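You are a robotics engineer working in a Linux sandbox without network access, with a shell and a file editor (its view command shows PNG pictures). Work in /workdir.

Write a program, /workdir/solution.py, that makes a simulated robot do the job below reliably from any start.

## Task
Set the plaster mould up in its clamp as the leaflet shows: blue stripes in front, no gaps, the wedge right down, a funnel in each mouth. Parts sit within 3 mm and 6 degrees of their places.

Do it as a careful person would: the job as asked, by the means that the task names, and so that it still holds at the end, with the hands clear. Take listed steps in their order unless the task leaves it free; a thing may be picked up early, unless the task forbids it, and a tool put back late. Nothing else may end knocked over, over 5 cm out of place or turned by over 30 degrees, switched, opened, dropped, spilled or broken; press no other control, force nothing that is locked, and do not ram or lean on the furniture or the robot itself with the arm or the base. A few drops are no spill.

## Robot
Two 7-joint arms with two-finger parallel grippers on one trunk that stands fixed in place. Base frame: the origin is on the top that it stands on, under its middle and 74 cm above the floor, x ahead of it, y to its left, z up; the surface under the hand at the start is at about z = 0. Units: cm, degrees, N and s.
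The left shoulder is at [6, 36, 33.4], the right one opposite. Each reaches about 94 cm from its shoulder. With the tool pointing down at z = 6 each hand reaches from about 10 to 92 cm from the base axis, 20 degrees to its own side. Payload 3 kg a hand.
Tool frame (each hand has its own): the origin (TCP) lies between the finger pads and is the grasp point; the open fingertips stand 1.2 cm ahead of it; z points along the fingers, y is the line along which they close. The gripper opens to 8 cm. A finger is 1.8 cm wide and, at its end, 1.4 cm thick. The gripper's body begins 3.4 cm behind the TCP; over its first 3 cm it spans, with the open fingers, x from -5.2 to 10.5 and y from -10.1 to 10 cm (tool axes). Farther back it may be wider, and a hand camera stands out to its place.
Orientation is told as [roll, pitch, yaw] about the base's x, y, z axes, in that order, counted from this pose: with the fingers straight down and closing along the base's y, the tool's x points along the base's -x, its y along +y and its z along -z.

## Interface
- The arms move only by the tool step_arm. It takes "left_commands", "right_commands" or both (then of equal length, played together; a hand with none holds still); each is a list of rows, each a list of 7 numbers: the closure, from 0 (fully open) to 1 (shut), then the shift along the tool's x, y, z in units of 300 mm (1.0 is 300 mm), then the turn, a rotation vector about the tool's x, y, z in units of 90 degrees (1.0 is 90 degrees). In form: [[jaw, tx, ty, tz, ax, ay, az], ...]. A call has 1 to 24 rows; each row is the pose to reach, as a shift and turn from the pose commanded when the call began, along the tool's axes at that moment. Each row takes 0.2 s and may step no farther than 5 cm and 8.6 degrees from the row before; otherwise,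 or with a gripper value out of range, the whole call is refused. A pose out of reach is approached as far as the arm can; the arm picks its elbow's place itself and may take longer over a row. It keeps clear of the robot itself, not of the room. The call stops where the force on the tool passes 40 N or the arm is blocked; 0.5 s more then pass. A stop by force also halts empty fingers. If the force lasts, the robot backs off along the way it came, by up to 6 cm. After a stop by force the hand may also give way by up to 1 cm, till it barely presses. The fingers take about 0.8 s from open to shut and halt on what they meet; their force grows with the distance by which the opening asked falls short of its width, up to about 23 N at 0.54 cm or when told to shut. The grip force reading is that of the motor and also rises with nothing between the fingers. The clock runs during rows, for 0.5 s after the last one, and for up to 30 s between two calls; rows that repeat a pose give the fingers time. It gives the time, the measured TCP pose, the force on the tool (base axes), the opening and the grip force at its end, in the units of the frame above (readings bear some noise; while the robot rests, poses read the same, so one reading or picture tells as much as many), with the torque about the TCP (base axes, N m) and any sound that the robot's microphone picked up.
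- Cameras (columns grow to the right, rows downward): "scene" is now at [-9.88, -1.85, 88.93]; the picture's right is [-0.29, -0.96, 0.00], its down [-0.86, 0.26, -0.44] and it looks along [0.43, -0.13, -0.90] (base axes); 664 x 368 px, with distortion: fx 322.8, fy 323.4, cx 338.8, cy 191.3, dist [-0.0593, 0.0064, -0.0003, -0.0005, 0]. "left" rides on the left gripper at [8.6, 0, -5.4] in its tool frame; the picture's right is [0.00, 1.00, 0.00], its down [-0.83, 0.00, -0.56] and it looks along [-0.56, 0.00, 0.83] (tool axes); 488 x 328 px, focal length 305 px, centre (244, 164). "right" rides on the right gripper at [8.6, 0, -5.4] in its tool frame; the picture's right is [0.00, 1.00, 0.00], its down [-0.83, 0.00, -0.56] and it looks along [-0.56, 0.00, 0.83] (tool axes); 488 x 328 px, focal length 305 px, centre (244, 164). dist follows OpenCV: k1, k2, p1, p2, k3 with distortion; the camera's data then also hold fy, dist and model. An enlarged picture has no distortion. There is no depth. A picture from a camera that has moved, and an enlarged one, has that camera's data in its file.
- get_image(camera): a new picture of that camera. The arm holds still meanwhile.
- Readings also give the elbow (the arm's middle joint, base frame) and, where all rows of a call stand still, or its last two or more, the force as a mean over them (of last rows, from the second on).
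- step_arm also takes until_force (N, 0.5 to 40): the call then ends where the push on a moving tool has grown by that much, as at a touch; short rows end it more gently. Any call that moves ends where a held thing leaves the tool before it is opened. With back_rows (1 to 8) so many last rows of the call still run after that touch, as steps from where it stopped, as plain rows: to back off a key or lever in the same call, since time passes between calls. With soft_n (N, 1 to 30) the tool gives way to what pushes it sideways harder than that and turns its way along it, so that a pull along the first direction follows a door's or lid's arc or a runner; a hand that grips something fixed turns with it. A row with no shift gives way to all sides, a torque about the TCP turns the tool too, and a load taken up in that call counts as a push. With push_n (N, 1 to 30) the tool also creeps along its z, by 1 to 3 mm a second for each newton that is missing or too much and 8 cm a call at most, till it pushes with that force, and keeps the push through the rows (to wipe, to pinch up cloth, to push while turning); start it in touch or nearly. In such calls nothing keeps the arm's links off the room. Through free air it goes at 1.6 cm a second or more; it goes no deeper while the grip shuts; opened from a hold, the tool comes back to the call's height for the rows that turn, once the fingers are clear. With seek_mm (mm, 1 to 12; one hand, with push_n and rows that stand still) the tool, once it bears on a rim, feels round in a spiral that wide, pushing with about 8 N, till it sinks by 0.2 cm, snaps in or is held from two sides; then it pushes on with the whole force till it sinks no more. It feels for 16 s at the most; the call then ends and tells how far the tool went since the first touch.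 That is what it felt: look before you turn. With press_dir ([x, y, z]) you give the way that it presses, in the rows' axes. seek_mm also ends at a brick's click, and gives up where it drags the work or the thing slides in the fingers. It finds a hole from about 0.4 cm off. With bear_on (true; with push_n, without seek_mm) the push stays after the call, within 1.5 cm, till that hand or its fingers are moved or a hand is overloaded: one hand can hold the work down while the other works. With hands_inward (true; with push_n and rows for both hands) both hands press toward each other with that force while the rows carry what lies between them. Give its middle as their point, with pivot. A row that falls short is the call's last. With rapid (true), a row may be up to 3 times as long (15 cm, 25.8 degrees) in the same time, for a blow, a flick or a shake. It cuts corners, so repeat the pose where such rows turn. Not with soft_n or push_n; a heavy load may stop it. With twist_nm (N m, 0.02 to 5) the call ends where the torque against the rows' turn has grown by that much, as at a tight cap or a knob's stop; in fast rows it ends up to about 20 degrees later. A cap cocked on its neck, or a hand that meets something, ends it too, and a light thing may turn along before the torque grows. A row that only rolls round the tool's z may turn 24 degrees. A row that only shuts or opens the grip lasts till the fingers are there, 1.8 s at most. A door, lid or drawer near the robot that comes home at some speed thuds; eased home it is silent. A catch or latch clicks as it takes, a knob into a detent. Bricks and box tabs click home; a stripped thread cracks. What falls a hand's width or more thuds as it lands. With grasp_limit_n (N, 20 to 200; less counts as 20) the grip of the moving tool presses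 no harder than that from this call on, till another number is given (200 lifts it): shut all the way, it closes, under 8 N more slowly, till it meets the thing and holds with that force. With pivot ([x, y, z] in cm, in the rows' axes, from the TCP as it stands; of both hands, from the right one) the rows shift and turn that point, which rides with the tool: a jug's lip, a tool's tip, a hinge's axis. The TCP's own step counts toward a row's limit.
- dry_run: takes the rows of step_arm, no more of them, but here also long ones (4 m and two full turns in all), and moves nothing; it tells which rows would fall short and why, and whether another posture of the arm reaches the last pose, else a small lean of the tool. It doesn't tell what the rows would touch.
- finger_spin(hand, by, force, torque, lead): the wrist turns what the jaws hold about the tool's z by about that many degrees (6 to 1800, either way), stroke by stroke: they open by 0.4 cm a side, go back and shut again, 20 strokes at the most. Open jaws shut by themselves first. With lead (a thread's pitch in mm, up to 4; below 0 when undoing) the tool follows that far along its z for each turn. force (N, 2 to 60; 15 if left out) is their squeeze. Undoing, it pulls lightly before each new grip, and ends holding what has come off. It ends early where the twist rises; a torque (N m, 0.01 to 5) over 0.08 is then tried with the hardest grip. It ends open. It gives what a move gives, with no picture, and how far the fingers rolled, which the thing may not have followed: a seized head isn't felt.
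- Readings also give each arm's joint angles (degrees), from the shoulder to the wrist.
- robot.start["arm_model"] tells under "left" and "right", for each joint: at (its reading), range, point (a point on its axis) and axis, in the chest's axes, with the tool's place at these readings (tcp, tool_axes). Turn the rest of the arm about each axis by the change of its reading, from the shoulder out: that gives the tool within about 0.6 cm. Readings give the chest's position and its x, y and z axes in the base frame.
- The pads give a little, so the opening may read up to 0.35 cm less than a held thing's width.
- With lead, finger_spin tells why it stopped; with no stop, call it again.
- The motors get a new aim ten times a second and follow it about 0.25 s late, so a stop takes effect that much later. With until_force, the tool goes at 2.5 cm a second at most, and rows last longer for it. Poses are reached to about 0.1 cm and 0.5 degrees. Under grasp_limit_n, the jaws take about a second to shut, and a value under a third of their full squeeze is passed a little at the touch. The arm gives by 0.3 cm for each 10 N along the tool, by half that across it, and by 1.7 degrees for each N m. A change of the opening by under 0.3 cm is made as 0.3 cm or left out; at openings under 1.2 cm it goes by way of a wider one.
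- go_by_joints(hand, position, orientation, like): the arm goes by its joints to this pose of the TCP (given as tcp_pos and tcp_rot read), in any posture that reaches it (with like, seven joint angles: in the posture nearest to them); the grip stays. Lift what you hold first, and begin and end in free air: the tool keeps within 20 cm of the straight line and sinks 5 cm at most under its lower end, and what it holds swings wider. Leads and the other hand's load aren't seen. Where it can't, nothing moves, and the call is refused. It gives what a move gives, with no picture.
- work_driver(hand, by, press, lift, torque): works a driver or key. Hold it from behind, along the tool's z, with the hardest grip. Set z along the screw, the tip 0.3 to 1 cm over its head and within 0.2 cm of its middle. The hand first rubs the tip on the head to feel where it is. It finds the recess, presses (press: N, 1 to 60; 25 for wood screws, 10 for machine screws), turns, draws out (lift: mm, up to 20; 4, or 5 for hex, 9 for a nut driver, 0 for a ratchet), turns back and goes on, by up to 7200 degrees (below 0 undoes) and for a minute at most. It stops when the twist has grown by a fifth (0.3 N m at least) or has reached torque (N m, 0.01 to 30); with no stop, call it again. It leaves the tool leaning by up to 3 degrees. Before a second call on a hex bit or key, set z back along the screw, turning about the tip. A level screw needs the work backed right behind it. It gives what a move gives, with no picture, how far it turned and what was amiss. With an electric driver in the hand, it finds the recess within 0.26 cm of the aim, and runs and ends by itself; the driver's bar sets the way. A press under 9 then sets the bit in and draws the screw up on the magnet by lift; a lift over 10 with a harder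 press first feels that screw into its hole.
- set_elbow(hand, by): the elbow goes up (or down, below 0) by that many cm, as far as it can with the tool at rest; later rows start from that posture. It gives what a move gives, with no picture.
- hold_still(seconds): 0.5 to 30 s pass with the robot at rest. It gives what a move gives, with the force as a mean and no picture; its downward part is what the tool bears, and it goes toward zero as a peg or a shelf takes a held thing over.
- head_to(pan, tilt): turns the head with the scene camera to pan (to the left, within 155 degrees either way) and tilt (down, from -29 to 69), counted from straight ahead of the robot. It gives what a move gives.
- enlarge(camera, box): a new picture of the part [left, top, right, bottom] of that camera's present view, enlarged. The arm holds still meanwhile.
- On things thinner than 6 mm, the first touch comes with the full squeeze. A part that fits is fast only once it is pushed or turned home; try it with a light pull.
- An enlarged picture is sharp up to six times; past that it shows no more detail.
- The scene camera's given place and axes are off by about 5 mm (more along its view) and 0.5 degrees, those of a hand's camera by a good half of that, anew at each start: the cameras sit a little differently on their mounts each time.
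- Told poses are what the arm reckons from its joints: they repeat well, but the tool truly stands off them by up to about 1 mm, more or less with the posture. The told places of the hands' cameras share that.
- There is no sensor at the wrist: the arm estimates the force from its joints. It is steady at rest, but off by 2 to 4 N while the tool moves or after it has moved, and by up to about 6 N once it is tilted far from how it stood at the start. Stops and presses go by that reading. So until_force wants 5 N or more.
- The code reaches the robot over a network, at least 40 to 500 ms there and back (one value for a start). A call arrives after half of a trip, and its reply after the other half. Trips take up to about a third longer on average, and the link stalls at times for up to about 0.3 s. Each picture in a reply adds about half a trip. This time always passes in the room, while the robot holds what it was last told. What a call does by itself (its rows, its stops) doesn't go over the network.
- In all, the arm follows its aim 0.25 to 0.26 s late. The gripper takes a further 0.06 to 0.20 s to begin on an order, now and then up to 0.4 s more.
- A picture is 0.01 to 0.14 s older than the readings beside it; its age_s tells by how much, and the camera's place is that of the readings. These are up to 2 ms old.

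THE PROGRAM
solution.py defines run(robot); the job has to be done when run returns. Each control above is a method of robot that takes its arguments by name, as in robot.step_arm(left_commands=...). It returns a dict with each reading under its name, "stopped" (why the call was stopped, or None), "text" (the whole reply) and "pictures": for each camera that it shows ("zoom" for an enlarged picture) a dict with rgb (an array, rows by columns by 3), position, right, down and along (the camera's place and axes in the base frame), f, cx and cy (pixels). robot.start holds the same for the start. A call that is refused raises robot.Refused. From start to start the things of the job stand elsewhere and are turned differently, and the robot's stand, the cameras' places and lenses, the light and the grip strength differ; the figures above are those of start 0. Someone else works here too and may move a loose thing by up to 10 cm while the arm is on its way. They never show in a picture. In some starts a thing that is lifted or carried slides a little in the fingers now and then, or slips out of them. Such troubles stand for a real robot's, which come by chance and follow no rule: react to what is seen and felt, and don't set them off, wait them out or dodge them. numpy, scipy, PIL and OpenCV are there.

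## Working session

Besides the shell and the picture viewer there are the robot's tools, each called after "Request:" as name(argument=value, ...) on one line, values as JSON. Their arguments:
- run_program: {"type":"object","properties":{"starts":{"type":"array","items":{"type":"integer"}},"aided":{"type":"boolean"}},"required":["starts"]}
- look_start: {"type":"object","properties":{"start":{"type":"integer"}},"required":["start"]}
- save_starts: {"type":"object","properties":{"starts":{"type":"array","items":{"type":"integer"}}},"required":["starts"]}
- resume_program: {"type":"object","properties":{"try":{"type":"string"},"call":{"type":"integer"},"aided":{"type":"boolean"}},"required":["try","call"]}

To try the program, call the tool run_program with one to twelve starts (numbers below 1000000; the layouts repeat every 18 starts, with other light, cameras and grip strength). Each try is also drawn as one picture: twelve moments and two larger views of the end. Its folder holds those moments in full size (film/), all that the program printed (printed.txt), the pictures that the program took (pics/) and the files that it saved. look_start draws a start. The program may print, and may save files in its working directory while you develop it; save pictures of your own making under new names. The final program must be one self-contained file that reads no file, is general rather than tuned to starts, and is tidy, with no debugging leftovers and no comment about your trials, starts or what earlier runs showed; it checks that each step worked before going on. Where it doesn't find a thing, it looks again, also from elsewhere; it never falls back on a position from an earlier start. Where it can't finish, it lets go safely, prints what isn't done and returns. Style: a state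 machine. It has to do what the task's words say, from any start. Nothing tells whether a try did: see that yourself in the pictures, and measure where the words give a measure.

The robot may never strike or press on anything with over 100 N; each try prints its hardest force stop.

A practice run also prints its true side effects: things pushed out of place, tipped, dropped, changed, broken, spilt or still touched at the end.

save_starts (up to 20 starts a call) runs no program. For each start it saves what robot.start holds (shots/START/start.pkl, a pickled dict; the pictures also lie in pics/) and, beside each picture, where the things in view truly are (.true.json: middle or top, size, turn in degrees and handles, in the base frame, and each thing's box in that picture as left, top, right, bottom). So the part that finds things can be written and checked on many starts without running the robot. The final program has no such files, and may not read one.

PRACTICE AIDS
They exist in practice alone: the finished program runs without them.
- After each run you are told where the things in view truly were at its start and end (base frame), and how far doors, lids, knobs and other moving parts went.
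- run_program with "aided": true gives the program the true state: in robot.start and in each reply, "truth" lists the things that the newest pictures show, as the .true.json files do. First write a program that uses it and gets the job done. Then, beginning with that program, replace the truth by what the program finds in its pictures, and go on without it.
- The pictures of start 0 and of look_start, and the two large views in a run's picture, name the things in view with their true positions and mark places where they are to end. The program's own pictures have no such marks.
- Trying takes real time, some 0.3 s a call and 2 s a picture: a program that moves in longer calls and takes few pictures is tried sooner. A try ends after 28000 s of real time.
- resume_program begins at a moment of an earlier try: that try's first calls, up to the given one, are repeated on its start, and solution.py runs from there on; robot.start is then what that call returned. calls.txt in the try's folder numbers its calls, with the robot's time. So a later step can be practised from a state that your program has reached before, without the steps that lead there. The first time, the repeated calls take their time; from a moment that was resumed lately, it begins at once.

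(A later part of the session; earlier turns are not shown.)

View /workdir/runs/002_start1/pics/000_scene.png

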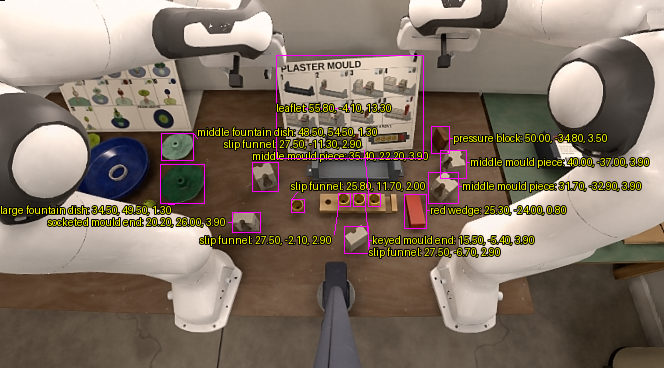

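```bash
cd /workdir; cat > ls_truth.py <<'E'
import json,glob,pickle
for s in range(18):
    th={}
    for c in ['scene','left','right']:
        for t in json.load(open(f'shots/{s}/pics/000_{c}.true.json'))['things']:
            th[(t['name'],tuple(t['centre']))]=t
    d=pickle.load(open(f'shots/{s}/start.pkl','rb'))
    print('== start',s,d['left_tcp_pos'],d['right_tcp_pos'],d['head pan, tilt'],d['chest position'],d['pictures']['scene']['position'])
    for t in th.values():
        print('  ',t['name'],t['centre'],t['size'],t['yaw'],t['tilt'],t['foot_top_z'],{k:v for k,v in t.items() if k not in('name','centre','size','yaw','tilt','foot_top_z','box')} or '')
E
python3 ls_truth.py
```

```text
== start 0 [54.75, 3.33, 27.13] [48.8, -45.19, 28.65] [-16.8, 63.6] [-0.01, -0.0, 33.41] [-9.88 -1.85 88.93]
   keyed mould end [20.6, -11.4, 3.9] [3.3, 5.6, 7.8] -155.0 0 [0.0, 7.8] 
   middle mould piece [33.1, 6.0, 3.9] [4.5, 5.6, 7.8] -4.0 0 [0.0, 7.8] 
   middle mould piece [41.7, -48.4, 3.9] [4.5, 5.6, 7.8] 49.0 0 [0.0, 7.8] 
   socketed mould end [19.1, 5.2, 3.9] [3.0, 5.6, 7.8] 54.0 0 [0.0, 7.8] 
   pressure block [48.8, -29.4, 3.5] [2.0, 5.6, 7.0] 166.0 0 [0.0, 7.0] 
   red wedge [28.9, -30.9, 5.7] [2.9, 4.4, 10.4] -89.0 0 [0.5, 10.9] 
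   slip funnel [28.6, -12.0, 2.9] [3.5, 3.5, 4.0] -89.0 0 [0.9, 4.9] 
   slip funnel [28.6, -16.6, 2.9] [3.5, 3.5, 4.0] -89.0 0 [0.9, 4.9] 
   slip funnel [28.7, -21.2, 2.9] [3.5, 3.5, 4.0] -89.0 0 [0.9, 4.9] 
   slip funnel [28.8, -25.8, 2.9] [3.5, 3.5, 4.0] -89.0 0 [0.9, 4.9] 
   leaflet [64.5, -19.2, 13.3] [42.0, 19.3, 26.5] -90.0 0 [0.0, 26.5] 
   funnel stand [28.7, -21.3, 1.1] [23.5, 5.6, 2.2] -89.0 0 [0.0, 2.2] 
== start 1 [49.89, 22.36, 31.44] [58.4, -25.56, 29.98] [-0.2, 64.7] [-0.02, -0.02, 33.4] [-9.730e+00 -2.000e-02  8.882e+01]
   keyed mould end [15.5, -5.4, 3.9] [3.3, 5.6, 7.8] 35.0 0 [0.0, 7.8] 
   middle mould piece [31.7, -32.9, 3.9] [4.5, 5.6, 7.8] 130.0 0 [0.0, 7.8] 
   middle mould piece [35.4, 22.2, 3.9] [4.5, 5.6, 7.8] 25.0 0 [0.0, 7.8] 
   middle mould piece [40.0, -37.0, 3.9] [4.5, 5.6, 7.8] 99.0 0 [0.0, 7.8] 
   socketed mould end [20.2, 26.0, 3.9] [3.0, 5.6, 7.8] -2.0 0 [0.0, 7.8] 
   pressure block [50.0, -34.8, 3.5] [2.0, 5.6, 7.0] 111.0 0 [0.0, 7.0] 
   red wedge [25.3, -24.0, 0.8] [2.9, 4.4, 10.4] -178.0 83 [-1.3, 2.9] 
   slip funnel [25.8, 11.7, 2.0] [3.5, 3.5, 4.0] 5.0 0 [0.0, 4.0] 
   slip funnel [27.5, -2.1, 2.9] [3.5, 3.5, 4.0] -90.0 0 [0.9, 4.9] 
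   slip funnel [27.5, -6.7, 2.9] [3.5, 3.5, 4.0] -90.0 0 [0.9, 4.9] 
   slip funnel [27.5, -11.3, 2.9] [3.5, 3.5, 4.0] -90.0 0 [0.9, 4.9] 
   leaflet [55.8, -4.1, 13.3] [42.0, 19.3, 26.5] -85.0 0 [0.0, 26.5] 
   large fountain dish [34.5, 49.5, 1.3] [14.0, 14.0, 2.6] -90.0 0 [0.0, 2.6] 
   middle fountain dish [48.5, 54.5, 1.3] [10.8, 10.8, 2.6] -90.0 0 [0.0, 2.6] 
== start 2 [50.46, 44.36, 29.47] [64.1, 0.45, 34.16] [4.2, 64.2] [-0.01, 0.01, 33.39] [-9.71  0.46 88.86]
   keyed mould end [24.8, 24.3, 3.9] [3.3, 5.6, 7.8] -155.0 0 [0.0, 7.8] 
   middle mould piece [17.5, -21.7, 3.9] [4.5, 5.6, 7.8] 170.0 0 [0.0, 7.8] 
   middle mould piece [27.3, 33.1, 3.9] [4.5, 5.6, 7.8] 73.0 0 [0.0, 7.8] 
   middle mould piece [44.4, -31.9, 3.9] [4.5, 5.6, 7.8] -137.0 0 [0.0, 7.8] 
   socketed mould end [46.1, 20.3, 3.9] [3.0, 5.6, 7.8] -1.0 0 [0.0, 7.8] 
   pressure block [45.4, -1.7, 3.5] [2.0, 5.6, 7.0] -11.0 0 [0.0, 7.0] 
   red wedge [30.6, -8.5, 5.7] [2.9, 4.4, 10.4] -69.0 0 [0.5, 10.9] 
   slip funnel [23.9, 9.2, 2.9] [3.5, 3.5, 4.0] -69.0 0 [0.9, 4.9] 
   slip funnel [25.5, 4.9, 2.9] [3.5, 3.5, 4.0] -69.0 0 [0.9, 4.9] 
   slip funnel [27.1, 0.6, 2.9] [3.5, 3.5, 4.0] -69.0 0 [0.9, 4.9] 
   slip funnel [28.8, -3.7, 2.9] [3.5, 3.5, 4.0] -69.0 0 [0.9, 4.9] 
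   leaflet [61.0, 6.6, 13.3] [42.0, 19.3, 26.5] -87.0 0 [0.0, 26.5] 
   middle fountain dish [48.5, 64.5, 1.3] [10.8, 10.8, 2.6] -90.0 0 [0.0, 2.6] 
   large fountain dish [34.5, 59.5, 1.3] [14.0, 14.0, 2.6] -90.0 0 [0.0, 2.6] 
== start 3 [53.67, 27.56, 30.58] [53.0, -27.83, 28.08] [-9.6, 62.4] [0.01, 0.01, 33.39] [-9.54 -1.1  89.07]
   keyed mould end [24.3, 22.0, 3.9] [3.3, 5.6, 7.8] -33.0 0 [0.0, 7.8] 
   middle mould piece [32.6, -29.0, 3.9] [4.5, 5.6, 7.8] 159.0 0 [0.0, 7.8] 
   middle mould piece [44.4, 24.0, 3.9] [4.5, 5.6, 7.8] 49.0 0 [0.0, 7.8] 
   middle mould piece [45.5, -43.9, 3.9] [4.5, 5.6, 7.8] -77.0 0 [0.0, 7.8] 
   socketed mould end [40.9, 9.8, 3.9] [3.0, 5.6, 7.8] 60.0 0 [0.0, 7.8] 
   pressure block [49.6, -6.3, 3.5] [2.0, 5.6, 7.0] -5.0 0 [0.0, 7.0] 
   red wedge [27.5, -21.4, 5.7] [2.9, 4.4, 10.4] -90.0 0 [0.5, 10.9] 
   slip funnel [23.6, 5.6, 2.0] [3.5, 3.5, 4.0] 39.0 0 [0.0, 4.0] 
   slip funnel [27.5, -7.1, 2.9] [3.5, 3.5, 4.0] -90.0 0 [0.9, 4.9] 
   slip funnel [27.5, -11.7, 2.9] [3.5, 3.5, 4.0] -90.0 0 [0.9, 4.9] 
   slip funnel [27.5, -16.3, 2.9] [3.5, 3.5, 4.0] -90.0 0 [0.9, 4.9] 
   leaflet [62.9, -6.7, 13.3] [42.0, 19.3, 26.5] -88.0 0 [0.0, 26.5] 
   middle fountain dish [48.5, 49.5, 1.3] [10.8, 10.8, 2.6] -90.0 0 [0.0, 2.6] 
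   large fountain dish [34.5, 44.5, 1.3] [14.0, 14.0, 2.6] -90.0 0 [0.0, 2.6] 
   funnel stand [27.5, -11.7, 1.1] [23.5, 5.6, 2.2] -90.0 0 [0.0, 2.2] 
== start 4 [54.39, -4.1, 27.13] [6.92, -78.01, 33.09] [-62.1, 58.2] [0.01, -0.01, 33.4] [-12.7   -6.24  89.57]
   keyed mould end [45.1, -41.5, 3.9] [3.3, 5.6, 7.8] 177.0 0 [0.0, 7.8] 
   middle mould piece [20.3, -74.4, 3.9] [4.5, 5.6, 7.8] 15.0 0 [0.0, 7.8] 
   middle mould piece [12.6, -15.5, 3.9] [4.5, 5.6, 7.8] 25.0 0 [0.0, 7.8] 
   middle mould piece [10.9, -52.0, 3.9] [4.5, 5.6, 7.8] 116.0 0 [0.0, 7.8] 
   socketed mould end [50.1, -31.9, 3.9] [3.0, 5.6, 7.8] -169.0 0 [0.0, 7.8] 
   pressure block [40.9, -81.6, 3.5] [2.0, 5.6, 7.0] -131.0 0 [0.0, 7.0] 
   red wedge [38.5, -71.3, 0.8] [2.9, 4.4, 10.4] -126.0 83 [-1.3, 2.9] 
   slip funnel [22.9, -29.7, 2.9] [3.5, 3.5, 4.0] -76.0 0 [0.9, 4.9] 
   slip funnel [24.1, -34.2, 2.9] [3.5, 3.5, 4.0] -76.0 0 [0.9, 4.9] 
   slip funnel [25.2, -38.6, 2.9] [3.5, 3.5, 4.0] -76.0 0 [0.9, 4.9] 
   slip funnel [26.4, -43.1, 2.9] [3.5, 3.5, 4.0] -76.0 0 [0.9, 4.9] 
   middle fountain dish [48.5, 14.5, 1.3] [10.8, 10.8, 2.6] -90.0 0 [0.0, 2.6] 
   large fountain dish [34.5, 9.5, 1.3] [14.0, 14.0, 2.6] -90.0 0 [0.0, 2.6] 
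   leaflet [64.9, 32.0, 13.3] [42.0, 19.3, 26.5] -90.0 0 [0.0, 26.5] 
   bud spout [26.5, 18.0, 1.9] [3.1, 3.1, 3.7] 90.0 0 [0.0, 3.7] 
   blue underglaze pot [17.5, -107.8, 2.3] [4.2, 4.2, 4.6] -100.0 0 [0.0, 4.6] 
== start 5 [53.83, 15.33, 29.64] [55.66, -21.68, 35.67] [-12.6, 60.4] [-0.01, 0.02, 33.4] [-9.37 -1.48 89.31]
   keyed mould end [45.8, 19.8, 3.9] [3.3, 5.6, 7.8] -180.0 0 [0.0, 7.8] 
   middle mould piece [16.8, -8.1, 3.9] [4.5, 5.6, 7.8] -42.0 0 [0.0, 7.8] 
   middle mould piece [49.7, 4.3, 3.9] [4.5, 5.6, 7.8] -170.0 0 [0.0, 7.8] 
   middle mould piece [47.7, -27.5, 3.9] [4.5, 5.6, 7.8] -60.0 0 [0.0, 7.8] 
   socketed mould end [49.6, -6.2, 3.9] [3.0, 5.6, 7.8] 42.0 0 [0.0, 7.8] 
   pressure block [38.4, -37.9, 3.5] [2.0, 5.6, 7.0] 58.0 0 [0.0, 7.0] 
   red wedge [30.8, -25.3, 0.8] [2.9, 4.4, 10.4] 138.0 83 [-1.3, 2.9] 
   slip funnel [31.2, 11.3, 2.9] [3.5, 3.5, 4.0] -96.0 0 [0.9, 4.9] 
   slip funnel [30.7, 6.7, 2.9] [3.5, 3.5, 4.0] -96.0 0 [0.9, 4.9] 
   slip funnel [30.2, 2.2, 2.9] [3.5, 3.5, 4.0] -96.0 0 [0.9, 4.9] 
   slip funnel [29.7, -2.4, 2.9] [3.5, 3.5, 4.0] -96.0 0 [0.9, 4.9] 
   leaflet [64.3, 1.6, 13.3] [42.0, 19.3, 26.5] -91.0 0 [0.0, 26.5] 
   funnel stand [30.2, 2.1, 1.1] [23.5, 5.6, 2.2] -96.0 0 [0.0, 2.2] 
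== start 6 [52.92, 34.62, 28.64] [53.76, -18.42, 32.74] [-4.5, 65.0] [0.01, 0.0, 33.41] [-9.8  -0.49 88.78]
   keyed mould end [33.1, 15.3, 3.9] [3.3, 5.6, 7.8] 29.0 0 [0.0, 7.8] 
   middle mould piece [16.6, -17.9, 3.9] [4.5, 5.6, 7.8] 76.0 0 [0.0, 7.8] 
   middle mould piece [44.9, 28.7, 3.9] [4.5, 5.6, 7.8] 30.0 0 [0.0, 7.8] 
   middle mould piece [31.6, -35.2, 3.9] [4.5, 5.6, 7.8] 13.0 0 [0.0, 7.8] 
   socketed mould end [34.7, 25.7, 3.9] [3.0, 5.6, 7.8] -151.0 0 [0.0, 7.8] 
   pressure block [24.2, -46.4, 3.5] [2.0, 5.6, 7.0] 152.0 0 [0.0, 7.0] 
   red wedge [26.8, -24.4, 0.8] [2.9, 4.4, 10.4] 52.0 83 [-1.3, 2.9] 
   slip funnel [24.9, 5.2, 2.9] [3.5, 3.5, 4.0] -77.0 0 [0.9, 4.9] 
   slip funnel [26.0, 0.7, 2.9] [3.5, 3.5, 4.0] -77.0 0 [0.9, 4.9] 
   slip funnel [27.0, -3.8, 2.9] [3.5, 3.5, 4.0] -77.0 0 [0.9, 4.9] 
   slip funnel [28.1, -8.3, 2.9] [3.5, 3.5, 4.0] -77.0 0 [0.9, 4.9] 
   leaflet [61.5, -18.4, 13.3] [42.0, 19.3, 26.5] -100.0 0 [0.0, 26.5] 
   middle fountain dish [48.5, 54.5, 1.3] [10.8, 10.8, 2.6] -90.0 0 [0.0, 2.6] 
   large fountain dish [34.5, 49.5, 1.3] [14.0, 14.0, 2.6] -90.0 0 [0.0, 2.6] 
   leaflet [64.8, 72.0, 13.3] [42.0, 19.3, 26.5] -90.0 0 [0.0, 26.5] 
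   funnel stand [27.0, -3.8, 1.1] [23.5, 5.6, 2.2] -77.0 0 [0.0, 2.2] 
== start 7 [56.18, 15.71, 36.11] [49.38, -28.89, 30.34] [-18.4, 63.0] [0.02, 0.0, 33.41] [-9.86 -2.05 89.  ]
   keyed mould end [36.8, 12.5, 3.9] [3.3, 5.6, 7.8] -173.0 0 [0.0, 7.8] 
   middle mould piece [24.5, -3.4, 3.9] [4.5, 5.6, 7.8] 9.0 0 [0.0, 7.8] 
   middle mould piece [48.4, 4.0, 3.9] [4.5, 5.6, 7.8] 44.0 0 [0.0, 7.8] 
   middle mould piece [20.2, -38.8, 3.9] [4.5, 5.6, 7.8] -8.0 0 [0.0, 7.8] 
   socketed mould end [28.5, 24.8, 3.9] [3.0, 5.6, 7.8] -97.0 0 [0.0, 7.8] 
   pressure block [50.1, -26.0, 3.5] [2.0, 5.6, 7.0] -106.0 0 [0.0, 7.0] 
   red wedge [30.9, -35.0, 5.7] [2.9, 4.4, 10.4] -87.0 0 [0.5, 10.9] 
   slip funnel [29.6, 9.4, 2.0] [3.5, 3.5, 4.0] -25.0 0 [0.0, 4.0] 
   slip funnel [30.3, -20.8, 2.9] [3.5, 3.5, 4.0] -87.0 0 [0.9, 4.9] 
   slip funnel [30.5, -25.4, 2.9] [3.5, 3.5, 4.0] -87.0 0 [0.9, 4.9] 
   slip funnel [30.7, -30.0, 2.9] [3.5, 3.5, 4.0] -87.0 0 [0.9, 4.9] 
   leaflet [64.8, -7.2, 13.3] [42.0, 19.3, 26.5] -90.0 0 [0.0, 26.5] 
   funnel stand [30.5, -25.4, 1.1] [23.5, 5.6, 2.2] -87.0 0 [0.0, 2.2] 
== start 8 [55.35, 11.94, 27.77] [51.16, -41.41, 32.6] [-25.0, 64.1] [0.01, -0.0, 33.39] [-10.26  -2.69  88.88]
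   keyed mould end [20.6, -4.9, 3.9] [3.3, 5.6, 7.8] 175.0 0 [0.0, 7.8] 
   middle mould piece [28.7, -30.6, 3.9] [4.5, 5.6, 7.8] 82.0 0 [0.0, 7.8] 
   middle mould piece [21.1, 8.6, 3.9] [4.5, 5.6, 7.8] 108.0 0 [0.0, 7.8] 
   middle mould piece [44.2, -36.5, 3.9] [4.5, 5.6, 7.8] 40.0 0 [0.0, 7.8] 
   socketed mould end [50.6, -7.3, 3.9] [3.0, 5.6, 7.8] -179.0 0 [0.0, 7.8] 
   pressure block [18.9, -15.7, 3.5] [2.0, 5.6, 7.0] 4.0 0 [0.0, 7.0] 
   red wedge [26.1, -19.7, 3.0] [2.9, 4.4, 10.4] 106.0 83 [0.9, 5.1] 
   slip funnel [29.5, 0.9, 2.9] [3.5, 3.5, 4.0] -95.0 0 [0.9, 4.9] 
   slip funnel [29.1, -3.7, 2.9] [3.5, 3.5, 4.0] -95.0 0 [0.9, 4.9] 
   slip funnel [28.7, -8.3, 2.9] [3.5, 3.5, 4.0] -95.0 0 [0.9, 4.9] 
   slip funnel [28.5, -12.8, 2.9] [3.5, 3.5, 4.0] -96.0 0 [0.9, 4.9] 
   leaflet [65.2, -9.2, 13.3] [42.0, 19.3, 26.5] -90.0 0 [0.0, 26.5] 
   funnel stand [28.7, -8.3, 1.1] [23.5, 5.6, 2.2] -95.0 0 [0.0, 2.2] 
   shipping label [43.5, -75.8, 7.5] [7.6, 11.4, 0.0] -90.0 0 [7.5, 7.6] 
== start 9 [54.39, 13.22, 31.84] [63.07, -29.26, 36.07] [-8.8, 63.9] [-0.0, 0.01, 33.42] [-9.72 -0.97 88.9 ]
   keyed mould end [35.6, 12.7, 3.9] [3.3, 5.6, 7.8] 36.0 0 [0.0, 7.8] 
   middle mould piece [37.2, -34.4, 3.9] [4.5, 5.6, 7.8] -2.0 0 [0.0, 7.8] 
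   middle mould piece [31.4, 20.8, 3.9] [4.5, 5.6, 7.8] 114.0 0 [0.0, 7.8] 
   middle mould piece [41.6, -20.2, 3.9] [4.5, 5.6, 7.8] 3.0 0 [0.0, 7.8] 
   socketed mould end [29.0, 3.9, 3.9] [3.0, 5.6, 7.8] 100.0 0 [0.0, 7.8] 
   pressure block [27.4, -34.9, 3.5] [2.0, 5.6, 7.0] -158.0 0 [0.0, 7.0] 
   red wedge [26.4, -24.0, 5.7] [2.9, 4.4, 10.4] -78.0 0 [0.5, 10.9] 
   slip funnel [21.3, 5.1, 2.0] [3.5, 3.5, 4.0] -179.0 0 [0.0, 4.0] 
   slip funnel [23.5, -10.0, 2.9] [3.5, 3.5, 4.0] -78.0 0 [0.9, 4.9] 
   slip funnel [24.4, -14.5, 2.9] [3.5, 3.5, 4.0] -78.0 0 [0.9, 4.9] 
   slip funnel [25.4, -19.0, 2.9] [3.5, 3.5, 4.0] -78.0 0 [0.9, 4.9] 
   leaflet [55.8, -2.9, 13.3] [42.0, 19.3, 26.5] -91.0 0 [0.0, 26.5] 
== start 10 [46.68, 30.91, 29.2] [66.22, -15.38, 29.78] [-1.2, 63.1] [-0.01, 0.0, 33.41] [-9.53 -0.14 88.99]
   keyed mould end [20.6, 21.5, 3.9] [3.3, 5.6, 7.8] 164.0 0 [0.0, 7.8] 
   middle mould piece [36.1, -27.9, 3.9] [4.5, 5.6, 7.8] 103.0 0 [0.0, 7.8] 
   middle mould piece [29.6, 20.4, 3.9] [4.5, 5.6, 7.8] -140.0 0 [0.0, 7.8] 
   middle mould piece [46.8, -25.2, 3.9] [4.5, 5.6, 7.8] 160.0 0 [0.0, 7.8] 
   socketed mould end [38.2, 21.1, 3.9] [3.0, 5.6, 7.8] -163.0 0 [0.0, 7.8] 
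   pressure block [23.9, -27.8, 3.5] [2.0, 5.6, 7.0] -109.0 0 [0.0, 7.0] 
   red wedge [26.1, -15.6, 5.7] [2.9, 4.4, 10.4] -76.0 0 [0.5, 10.9] 
   slip funnel [21.4, 2.7, 2.9] [3.5, 3.5, 4.0] -76.0 0 [0.9, 4.9] 
   slip funnel [22.6, -1.8, 2.9] [3.5, 3.5, 4.0] -76.0 0 [0.9, 4.9] 
   slip funnel [23.7, -6.3, 2.9] [3.5, 3.5, 4.0] -76.0 0 [0.9, 4.9] 
   slip funnel [24.8, -10.7, 2.9] [3.5, 3.5, 4.0] -76.0 0 [0.9, 4.9] 
   leaflet [63.2, -2.5, 13.3] [42.0, 19.3, 26.5] -92.0 0 [0.0, 26.5] 
   large fountain dish [34.5, 49.5, 1.3] [14.0, 14.0, 2.6] -90.0 0 [0.0, 2.6] 
   middle fountain dish [48.5, 54.5, 1.3] [10.8, 10.8, 2.6] -90.0 0 [0.0, 2.6] 
   bud spout [26.5, 58.0, 1.9] [3.1, 3.1, 3.7] 90.0 0 [0.0, 3.7] 
== start 11 [48.88, 35.91, 37.2] [51.49, -3.55, 35.81] [-6.6, 67.8] [-0.0, 0.0, 33.39] [-10.19  -0.67  88.48]
   keyed mould end [25.4, 18.7, 3.9] [3.3, 5.6, 7.8] -47.0 0 [0.0, 7.8] 
   middle mould piece [40.6, -16.8, 3.9] [4.5, 5.6, 7.8] 179.0 0 [0.0, 7.8] 
   middle mould piece [9.0, 8.1, 3.9] [4.5, 5.6, 7.8] -146.0 0 [0.0, 7.8] 
   middle mould piece [38.7, -30.8, 3.9] [4.5, 5.6, 7.8] 22.0 0 [0.0, 7.8] 
   socketed mould end [39.4, 24.7, 3.9] [3.0, 5.6, 7.8] -160.0 0 [0.0, 7.8] 
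   pressure block [16.6, -18.5, 3.5] [2.0, 5.6, 7.0] 164.0 0 [0.0, 7.0] 
   red wedge [20.6, -9.9, 5.7] [2.9, 4.4, 10.4] -106.0 0 [0.5, 10.9] 
   slip funnel [25.9, 8.3, 2.9] [3.5, 3.5, 4.0] -106.0 0 [0.9, 4.9] 
   slip funnel [24.6, 3.8, 2.9] [3.5, 3.5, 4.0] -106.0 0 [0.9, 4.9] 
   slip funnel [23.3, -0.6, 2.9] [3.5, 3.5, 4.0] -106.0 0 [0.9, 4.9] 
   slip funnel [22.0, -5.0, 2.9] [3.5, 3.5, 4.0] -106.0 0 [0.9, 4.9] 
   leaflet [62.4, 11.6, 13.3] [42.0, 19.3, 26.5] -97.0 0 [0.0, 26.5] 
   funnel stand [23.3, -0.6, 1.1] [23.5, 5.6, 2.2] -106.0 0 [0.0, 2.2] 
== start 12 [45.13, 36.74, 34.26] [52.72, -8.83, 31.68] [-1.0, 65.0] [-0.0, 0.01, 33.41] [-9.78 -0.1  88.78]
   keyed mould end [33.8, 38.1, 3.9] [3.3, 5.6, 7.8] 164.0 0 [0.0, 7.8] 
   middle mould piece [48.7, -5.1, 3.9] [4.5, 5.6, 7.8] -160.0 0 [0.0, 7.8] 
   middle mould piece [29.5, 19.9, 3.9] [4.5, 5.6, 7.8] -62.0 0 [0.0, 7.8] 
   middle mould piece [33.7, -32.7, 3.9] [4.5, 5.6, 7.8] -74.0 0 [0.0, 7.8] 
   socketed mould end [13.5, 4.7, 3.9] [3.0, 5.6, 7.8] 122.0 0 [0.0, 7.8] 
   pressure block [46.6, -21.1, 3.5] [2.0, 5.6, 7.0] -48.0 0 [0.0, 7.0] 
   red wedge [24.6, -21.6, 0.8] [2.9, 4.4, 10.4] -138.0 83 [-1.3, 2.9] 
   slip funnel [27.5, 7.5, 2.9] [3.5, 3.5, 4.0] -90.0 0 [0.9, 4.9] 
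   slip funnel [27.5, 2.9, 2.9] [3.5, 3.5, 4.0] -90.0 0 [0.9, 4.9] 
   slip funnel [27.5, -1.7, 2.9] [3.5, 3.5, 4.0] -90.0 0 [0.9, 4.9] 
   slip funnel [27.5, -6.3, 2.9] [3.5, 3.5, 4.0] -90.0 0 [0.9, 4.9] 
   leaflet [64.1, -1.5, 13.3] [42.0, 19.3, 26.5] -91.0 0 [0.0, 26.5] 
   large fountain dish [34.5, 54.5, 1.3] [14.0, 14.0, 2.6] -90.0 0 [0.0, 2.6] 
   funnel stand [27.5, -1.7, 1.1] [23.5, 5.6, 2.2] -90.0 0 [0.0, 2.2] 
   middle fountain dish [48.5, 59.5, 1.3] [10.8, 10.8, 2.6] -90.0 0 [0.0, 2.6] 
== start 13 [61.46, 19.88, 32.48] [61.87, -29.59, 29.1] [-10.2, 61.1] [-0.0, 0.01, 33.38] [-9.4  -1.19 89.22]
   keyed mould end [47.5, -0.2, 3.9] [3.3, 5.6, 7.8] -97.0 0 [0.0, 7.8] 
   middle mould piece [16.3, -8.4, 3.9] [4.5, 5.6, 7.8] 58.0 0 [0.0, 7.8] 
   middle mould piece [36.1, 17.4, 3.9] [4.5, 5.6, 7.8] 158.0 0 [0.0, 7.8] 
   middle mould piece [57.2, -42.2, 3.9] [4.5, 5.6, 7.8] -141.0 0 [0.0, 7.8] 
   socketed mould end [47.7, 13.3, 3.9] [3.0, 5.6, 7.8] 170.0 0 [0.0, 7.8] 
   pressure block [44.7, -29.6, 3.5] [2.0, 5.6, 7.0] -151.0 0 [0.0, 7.0] 
   red wedge [33.1, -27.5, 0.8] [2.9, 4.4, 10.4] -164.0 83 [-1.3, 2.9] 
   slip funnel [27.5, 8.1, 2.0] [3.5, 3.5, 4.0] 106.0 0 [0.0, 4.0] 
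   slip funnel [29.0, -8.2, 2.9] [3.5, 3.5, 4.0] -83.0 0 [0.9, 4.9] 
   slip funnel [29.6, -12.7, 2.9] [3.5, 3.5, 4.0] -83.0 0 [0.9, 4.9] 
   slip funnel [30.2, -17.3, 2.9] [3.5, 3.5, 4.0] -83.0 0 [0.9, 4.9] 
   leaflet [62.1, -1.8, 13.3] [42.0, 19.3, 26.5] -90.0 0 [0.0, 26.5] 
== start 14 [54.08, 18.68, 27.8] [48.05, -33.97, 27.75] [-2.7, 61.4] [0.01, -0.0, 33.4] [-9.33 -0.32 89.18]
   keyed mould end [38.6, 13.6, 3.9] [3.3, 5.6, 7.8] -125.0 0 [0.0, 7.8] 
   middle mould piece [14.0, -20.9, 3.9] [4.5, 5.6, 7.8] -161.0 0 [0.0, 7.8] 
   middle mould piece [11.0, -6.0, 3.9] [4.5, 5.6, 7.8] 174.0 0 [0.0, 7.8] 
   middle mould piece [31.1, -37.4, 3.9] [4.5, 5.6, 7.8] -60.0 0 [0.0, 7.8] 
   socketed mould end [14.4, 1.2, 3.9] [3.0, 5.6, 7.8] 71.0 0 [0.0, 7.8] 
   pressure block [22.4, -27.3, 3.5] [2.0, 5.6, 7.0] -79.0 0 [0.0, 7.0] 
   red wedge [23.5, -16.3, 5.7] [2.9, 4.4, 10.4] -89.0 0 [0.5, 10.9] 
   slip funnel [15.8, 7.7, 2.0] [3.5, 3.5, 4.0] -79.0 0 [0.0, 4.0] 
   slip funnel [23.3, -2.1, 2.9] [3.5, 3.5, 4.0] -89.0 0 [0.9, 4.9] 
   slip funnel [23.4, -6.7, 2.9] [3.5, 3.5, 4.0] -89.0 0 [0.9, 4.9] 
   slip funnel [23.4, -11.3, 2.9] [3.5, 3.5, 4.0] -89.0 0 [0.9, 4.9] 
   leaflet [55.7, -14.9, 13.3] [42.0, 19.3, 26.5] -92.0 0 [0.0, 26.5] 
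== start 15 [51.77, 42.79, 30.54] [51.3, -11.53, 32.61] [11.4, 69.5] [0.0, 0.01, 33.4] [-10.49   1.11  88.31]
   keyed mould end [45.1, 9.8, 3.9] [3.3, 5.6, 7.8] 93.0 0 [0.0, 7.8] 
   middle mould piece [4.9, -11.0, 3.9] [4.5, 5.6, 7.8] -160.0 0 [0.0, 7.8] 
   middle mould piece [37.3, 29.7, 3.9] [4.5, 5.6, 7.8] 174.0 0 [0.0, 7.8] 
   middle mould piece [43.4, -18.9, 3.9] [4.5, 5.6, 7.8] -87.0 0 [0.0, 7.8] 
   socketed mould end [38.7, 20.8, 3.9] [3.0, 5.6, 7.8] -16.0 0 [0.0, 7.8] 
   pressure block [15.5, -13.4, 3.5] [2.0, 5.6, 7.0] 6.0 0 [0.0, 7.0] 
   red wedge [31.8, -27.4, 0.8] [2.9, 4.4, 10.4] 41.0 83 [-1.3, 2.9] 
   slip funnel [27.0, 16.9, 2.9] [3.5, 3.5, 4.0] -101.0 0 [0.9, 4.9] 
   slip funnel [26.2, 12.4, 2.9] [3.5, 3.5, 4.0] -101.0 0 [0.9, 4.9] 
   slip funnel [25.3, 7.9, 2.9] [3.5, 3.5, 4.0] -101.0 0 [0.9, 4.9] 
   slip funnel [24.5, 3.4, 2.9] [3.5, 3.5, 4.0] -101.0 0 [0.9, 4.9] 
   leaflet [60.3, 1.0, 13.3] [42.0, 19.3, 26.5] -90.0 0 [0.0, 26.5] 
   middle fountain dish [43.5, 59.5, 1.3] [10.8, 10.8, 2.6] -90.0 0 [0.0, 2.6] 
   large fountain dish [29.5, 54.5, 1.3] [14.0, 14.0, 2.6] -90.0 0 [0.0, 2.6] 
   leaflet [59.8, 77.0, 13.3] [42.0, 19.3, 26.5] -90.0 0 [0.0, 26.5] 
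== start 16 [54.54, 23.29, 28.49] [63.57, -20.19, 34.45] [-13.7, 61.2] [-0.0, 0.02, 33.39] [-9.5  -1.58 89.2 ]
   keyed mould end [48.9, 21.2, 3.9] [3.3, 5.6, 7.8] 131.0 0 [0.0, 7.8] 
   middle mould piece [28.3, -40.7, 3.9] [4.5, 5.6, 7.8] -132.0 0 [0.0, 7.8] 
   middle mould piece [24.9, 15.3, 3.9] [4.5, 5.6, 7.8] 175.0 0 [0.0, 7.8] 
   middle mould piece [48.4, -27.7, 3.9] [4.5, 5.6, 7.8] 56.0 0 [0.0, 7.8] 
   socketed mould end [49.5, 10.9, 3.9] [3.0, 5.6, 7.8] -20.0 0 [0.0, 7.8] 
   pressure block [18.0, -13.1, 3.5] [2.0, 5.6, 7.0] 30.0 0 [0.0, 7.0] 
   red wedge [21.1, -24.3, 0.8] [2.9, 4.4, 10.4] 176.0 83 [-1.3, 2.9] 
   slip funnel [23.6, 8.8, 1.4] [3.5, 3.5, 4.0] 60.0 67 [-1.4, 4.1] 
   slip funnel [26.4, -1.8, 2.9] [3.5, 3.5, 4.0] -84.0 0 [0.9, 4.9] 
   slip funnel [26.9, -6.4, 2.9] [3.5, 3.5, 4.0] -84.0 0 [0.9, 4.9] 
   slip funnel [27.4, -11.0, 2.9] [3.5, 3.5, 4.0] -84.0 0 [0.9, 4.9] 
   leaflet [64.2, -8.8, 13.3] [42.0, 19.3, 26.5] -90.0 0 [0.0, 26.5] 
   middle fountain dish [48.5, 54.5, 1.3] [10.8, 10.8, 2.6] -90.0 0 [0.0, 2.6] 
   large fountain dish [34.5, 49.5, 1.3] [14.0, 14.0, 2.6] -90.0 0 [0.0, 2.6] 
== start 17 [55.9, 8.52, 29.58] [45.8, -34.28, 33.47] [-22.5, 63.9] [-0.01, 0.01, 33.4] [-10.12  -2.44  88.9 ]
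   keyed mould end [31.3, 4.8, 3.9] [3.3, 5.6, 7.8] -44.0 0 [0.0, 7.8] 
   middle mould piece [45.3, -43.4, 3.9] [4.5, 5.6, 7.8] -146.0 0 [0.0, 7.8] 
   middle mould piece [19.9, 11.9, 3.9] [4.5, 5.6, 7.8] 21.0 0 [0.0, 7.8] 
   middle mould piece [49.8, -25.7, 3.9] [4.5, 5.6, 7.8] 75.0 0 [0.0, 7.8] 
   socketed mould end [40.9, 10.7, 3.9] [3.0, 5.6, 7.8] 64.0 0 [0.0, 7.8] 
   pressure block [47.9, -35.4, 3.5] [2.0, 5.6, 7.0] 98.0 0 [0.0, 7.0] 
   red wedge [26.7, -27.3, 5.7] [2.9, 4.4, 10.4] -86.0 0 [0.5, 10.9] 
   slip funnel [23.9, 0.0, 2.0] [3.5, 3.5, 4.0] 173.0 0 [0.0, 4.0] 
   slip funnel [25.7, -13.0, 2.9] [3.5, 3.5, 4.0] -86.0 0 [0.9, 4.9] 
   slip funnel [26.0, -17.6, 2.9] [3.5, 3.5, 4.0] -86.0 0 [0.9, 4.9] 
   slip funnel [26.4, -22.2, 2.9] [3.5, 3.5, 4.0] -86.0 0 [0.9, 4.9] 
   leaflet [65.2, -17.0, 13.3] [42.0, 19.3, 26.5] -90.0 0 [0.0, 26.5] 
   funnel stand [26.0, -17.7, 1.1] [23.5, 5.6, 2.2] -86.0 0 [0.0, 2.2] 
```

```bash
cd /workdir; mkdir -p v; python3 -c "
import pickle,cv2,numpy as np
for k in range(3):
    ims=[]
    for s in range(6*k,6*k+6):
        d=pickle.load(open(f'shots/{s}/start.pkl','rb'))
        im=d['pictures']['scene']['rgb'][:,:,::-1].copy()
        im=cv2.resize(im[0:300,120:560],None,fx=2,fy=2,interpolation=cv2.INTER_CUBIC)
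        cv2.putText(im,str(s),(10,30),0,1,(0,0,255),2)
        ims.append(im)
    cv2.imwrite(f'v/m{k}.png',np.vstack([np.hstack(ims[i:i+2]) for i in (0,2,4)]))
"
```

```text
(no output)
```

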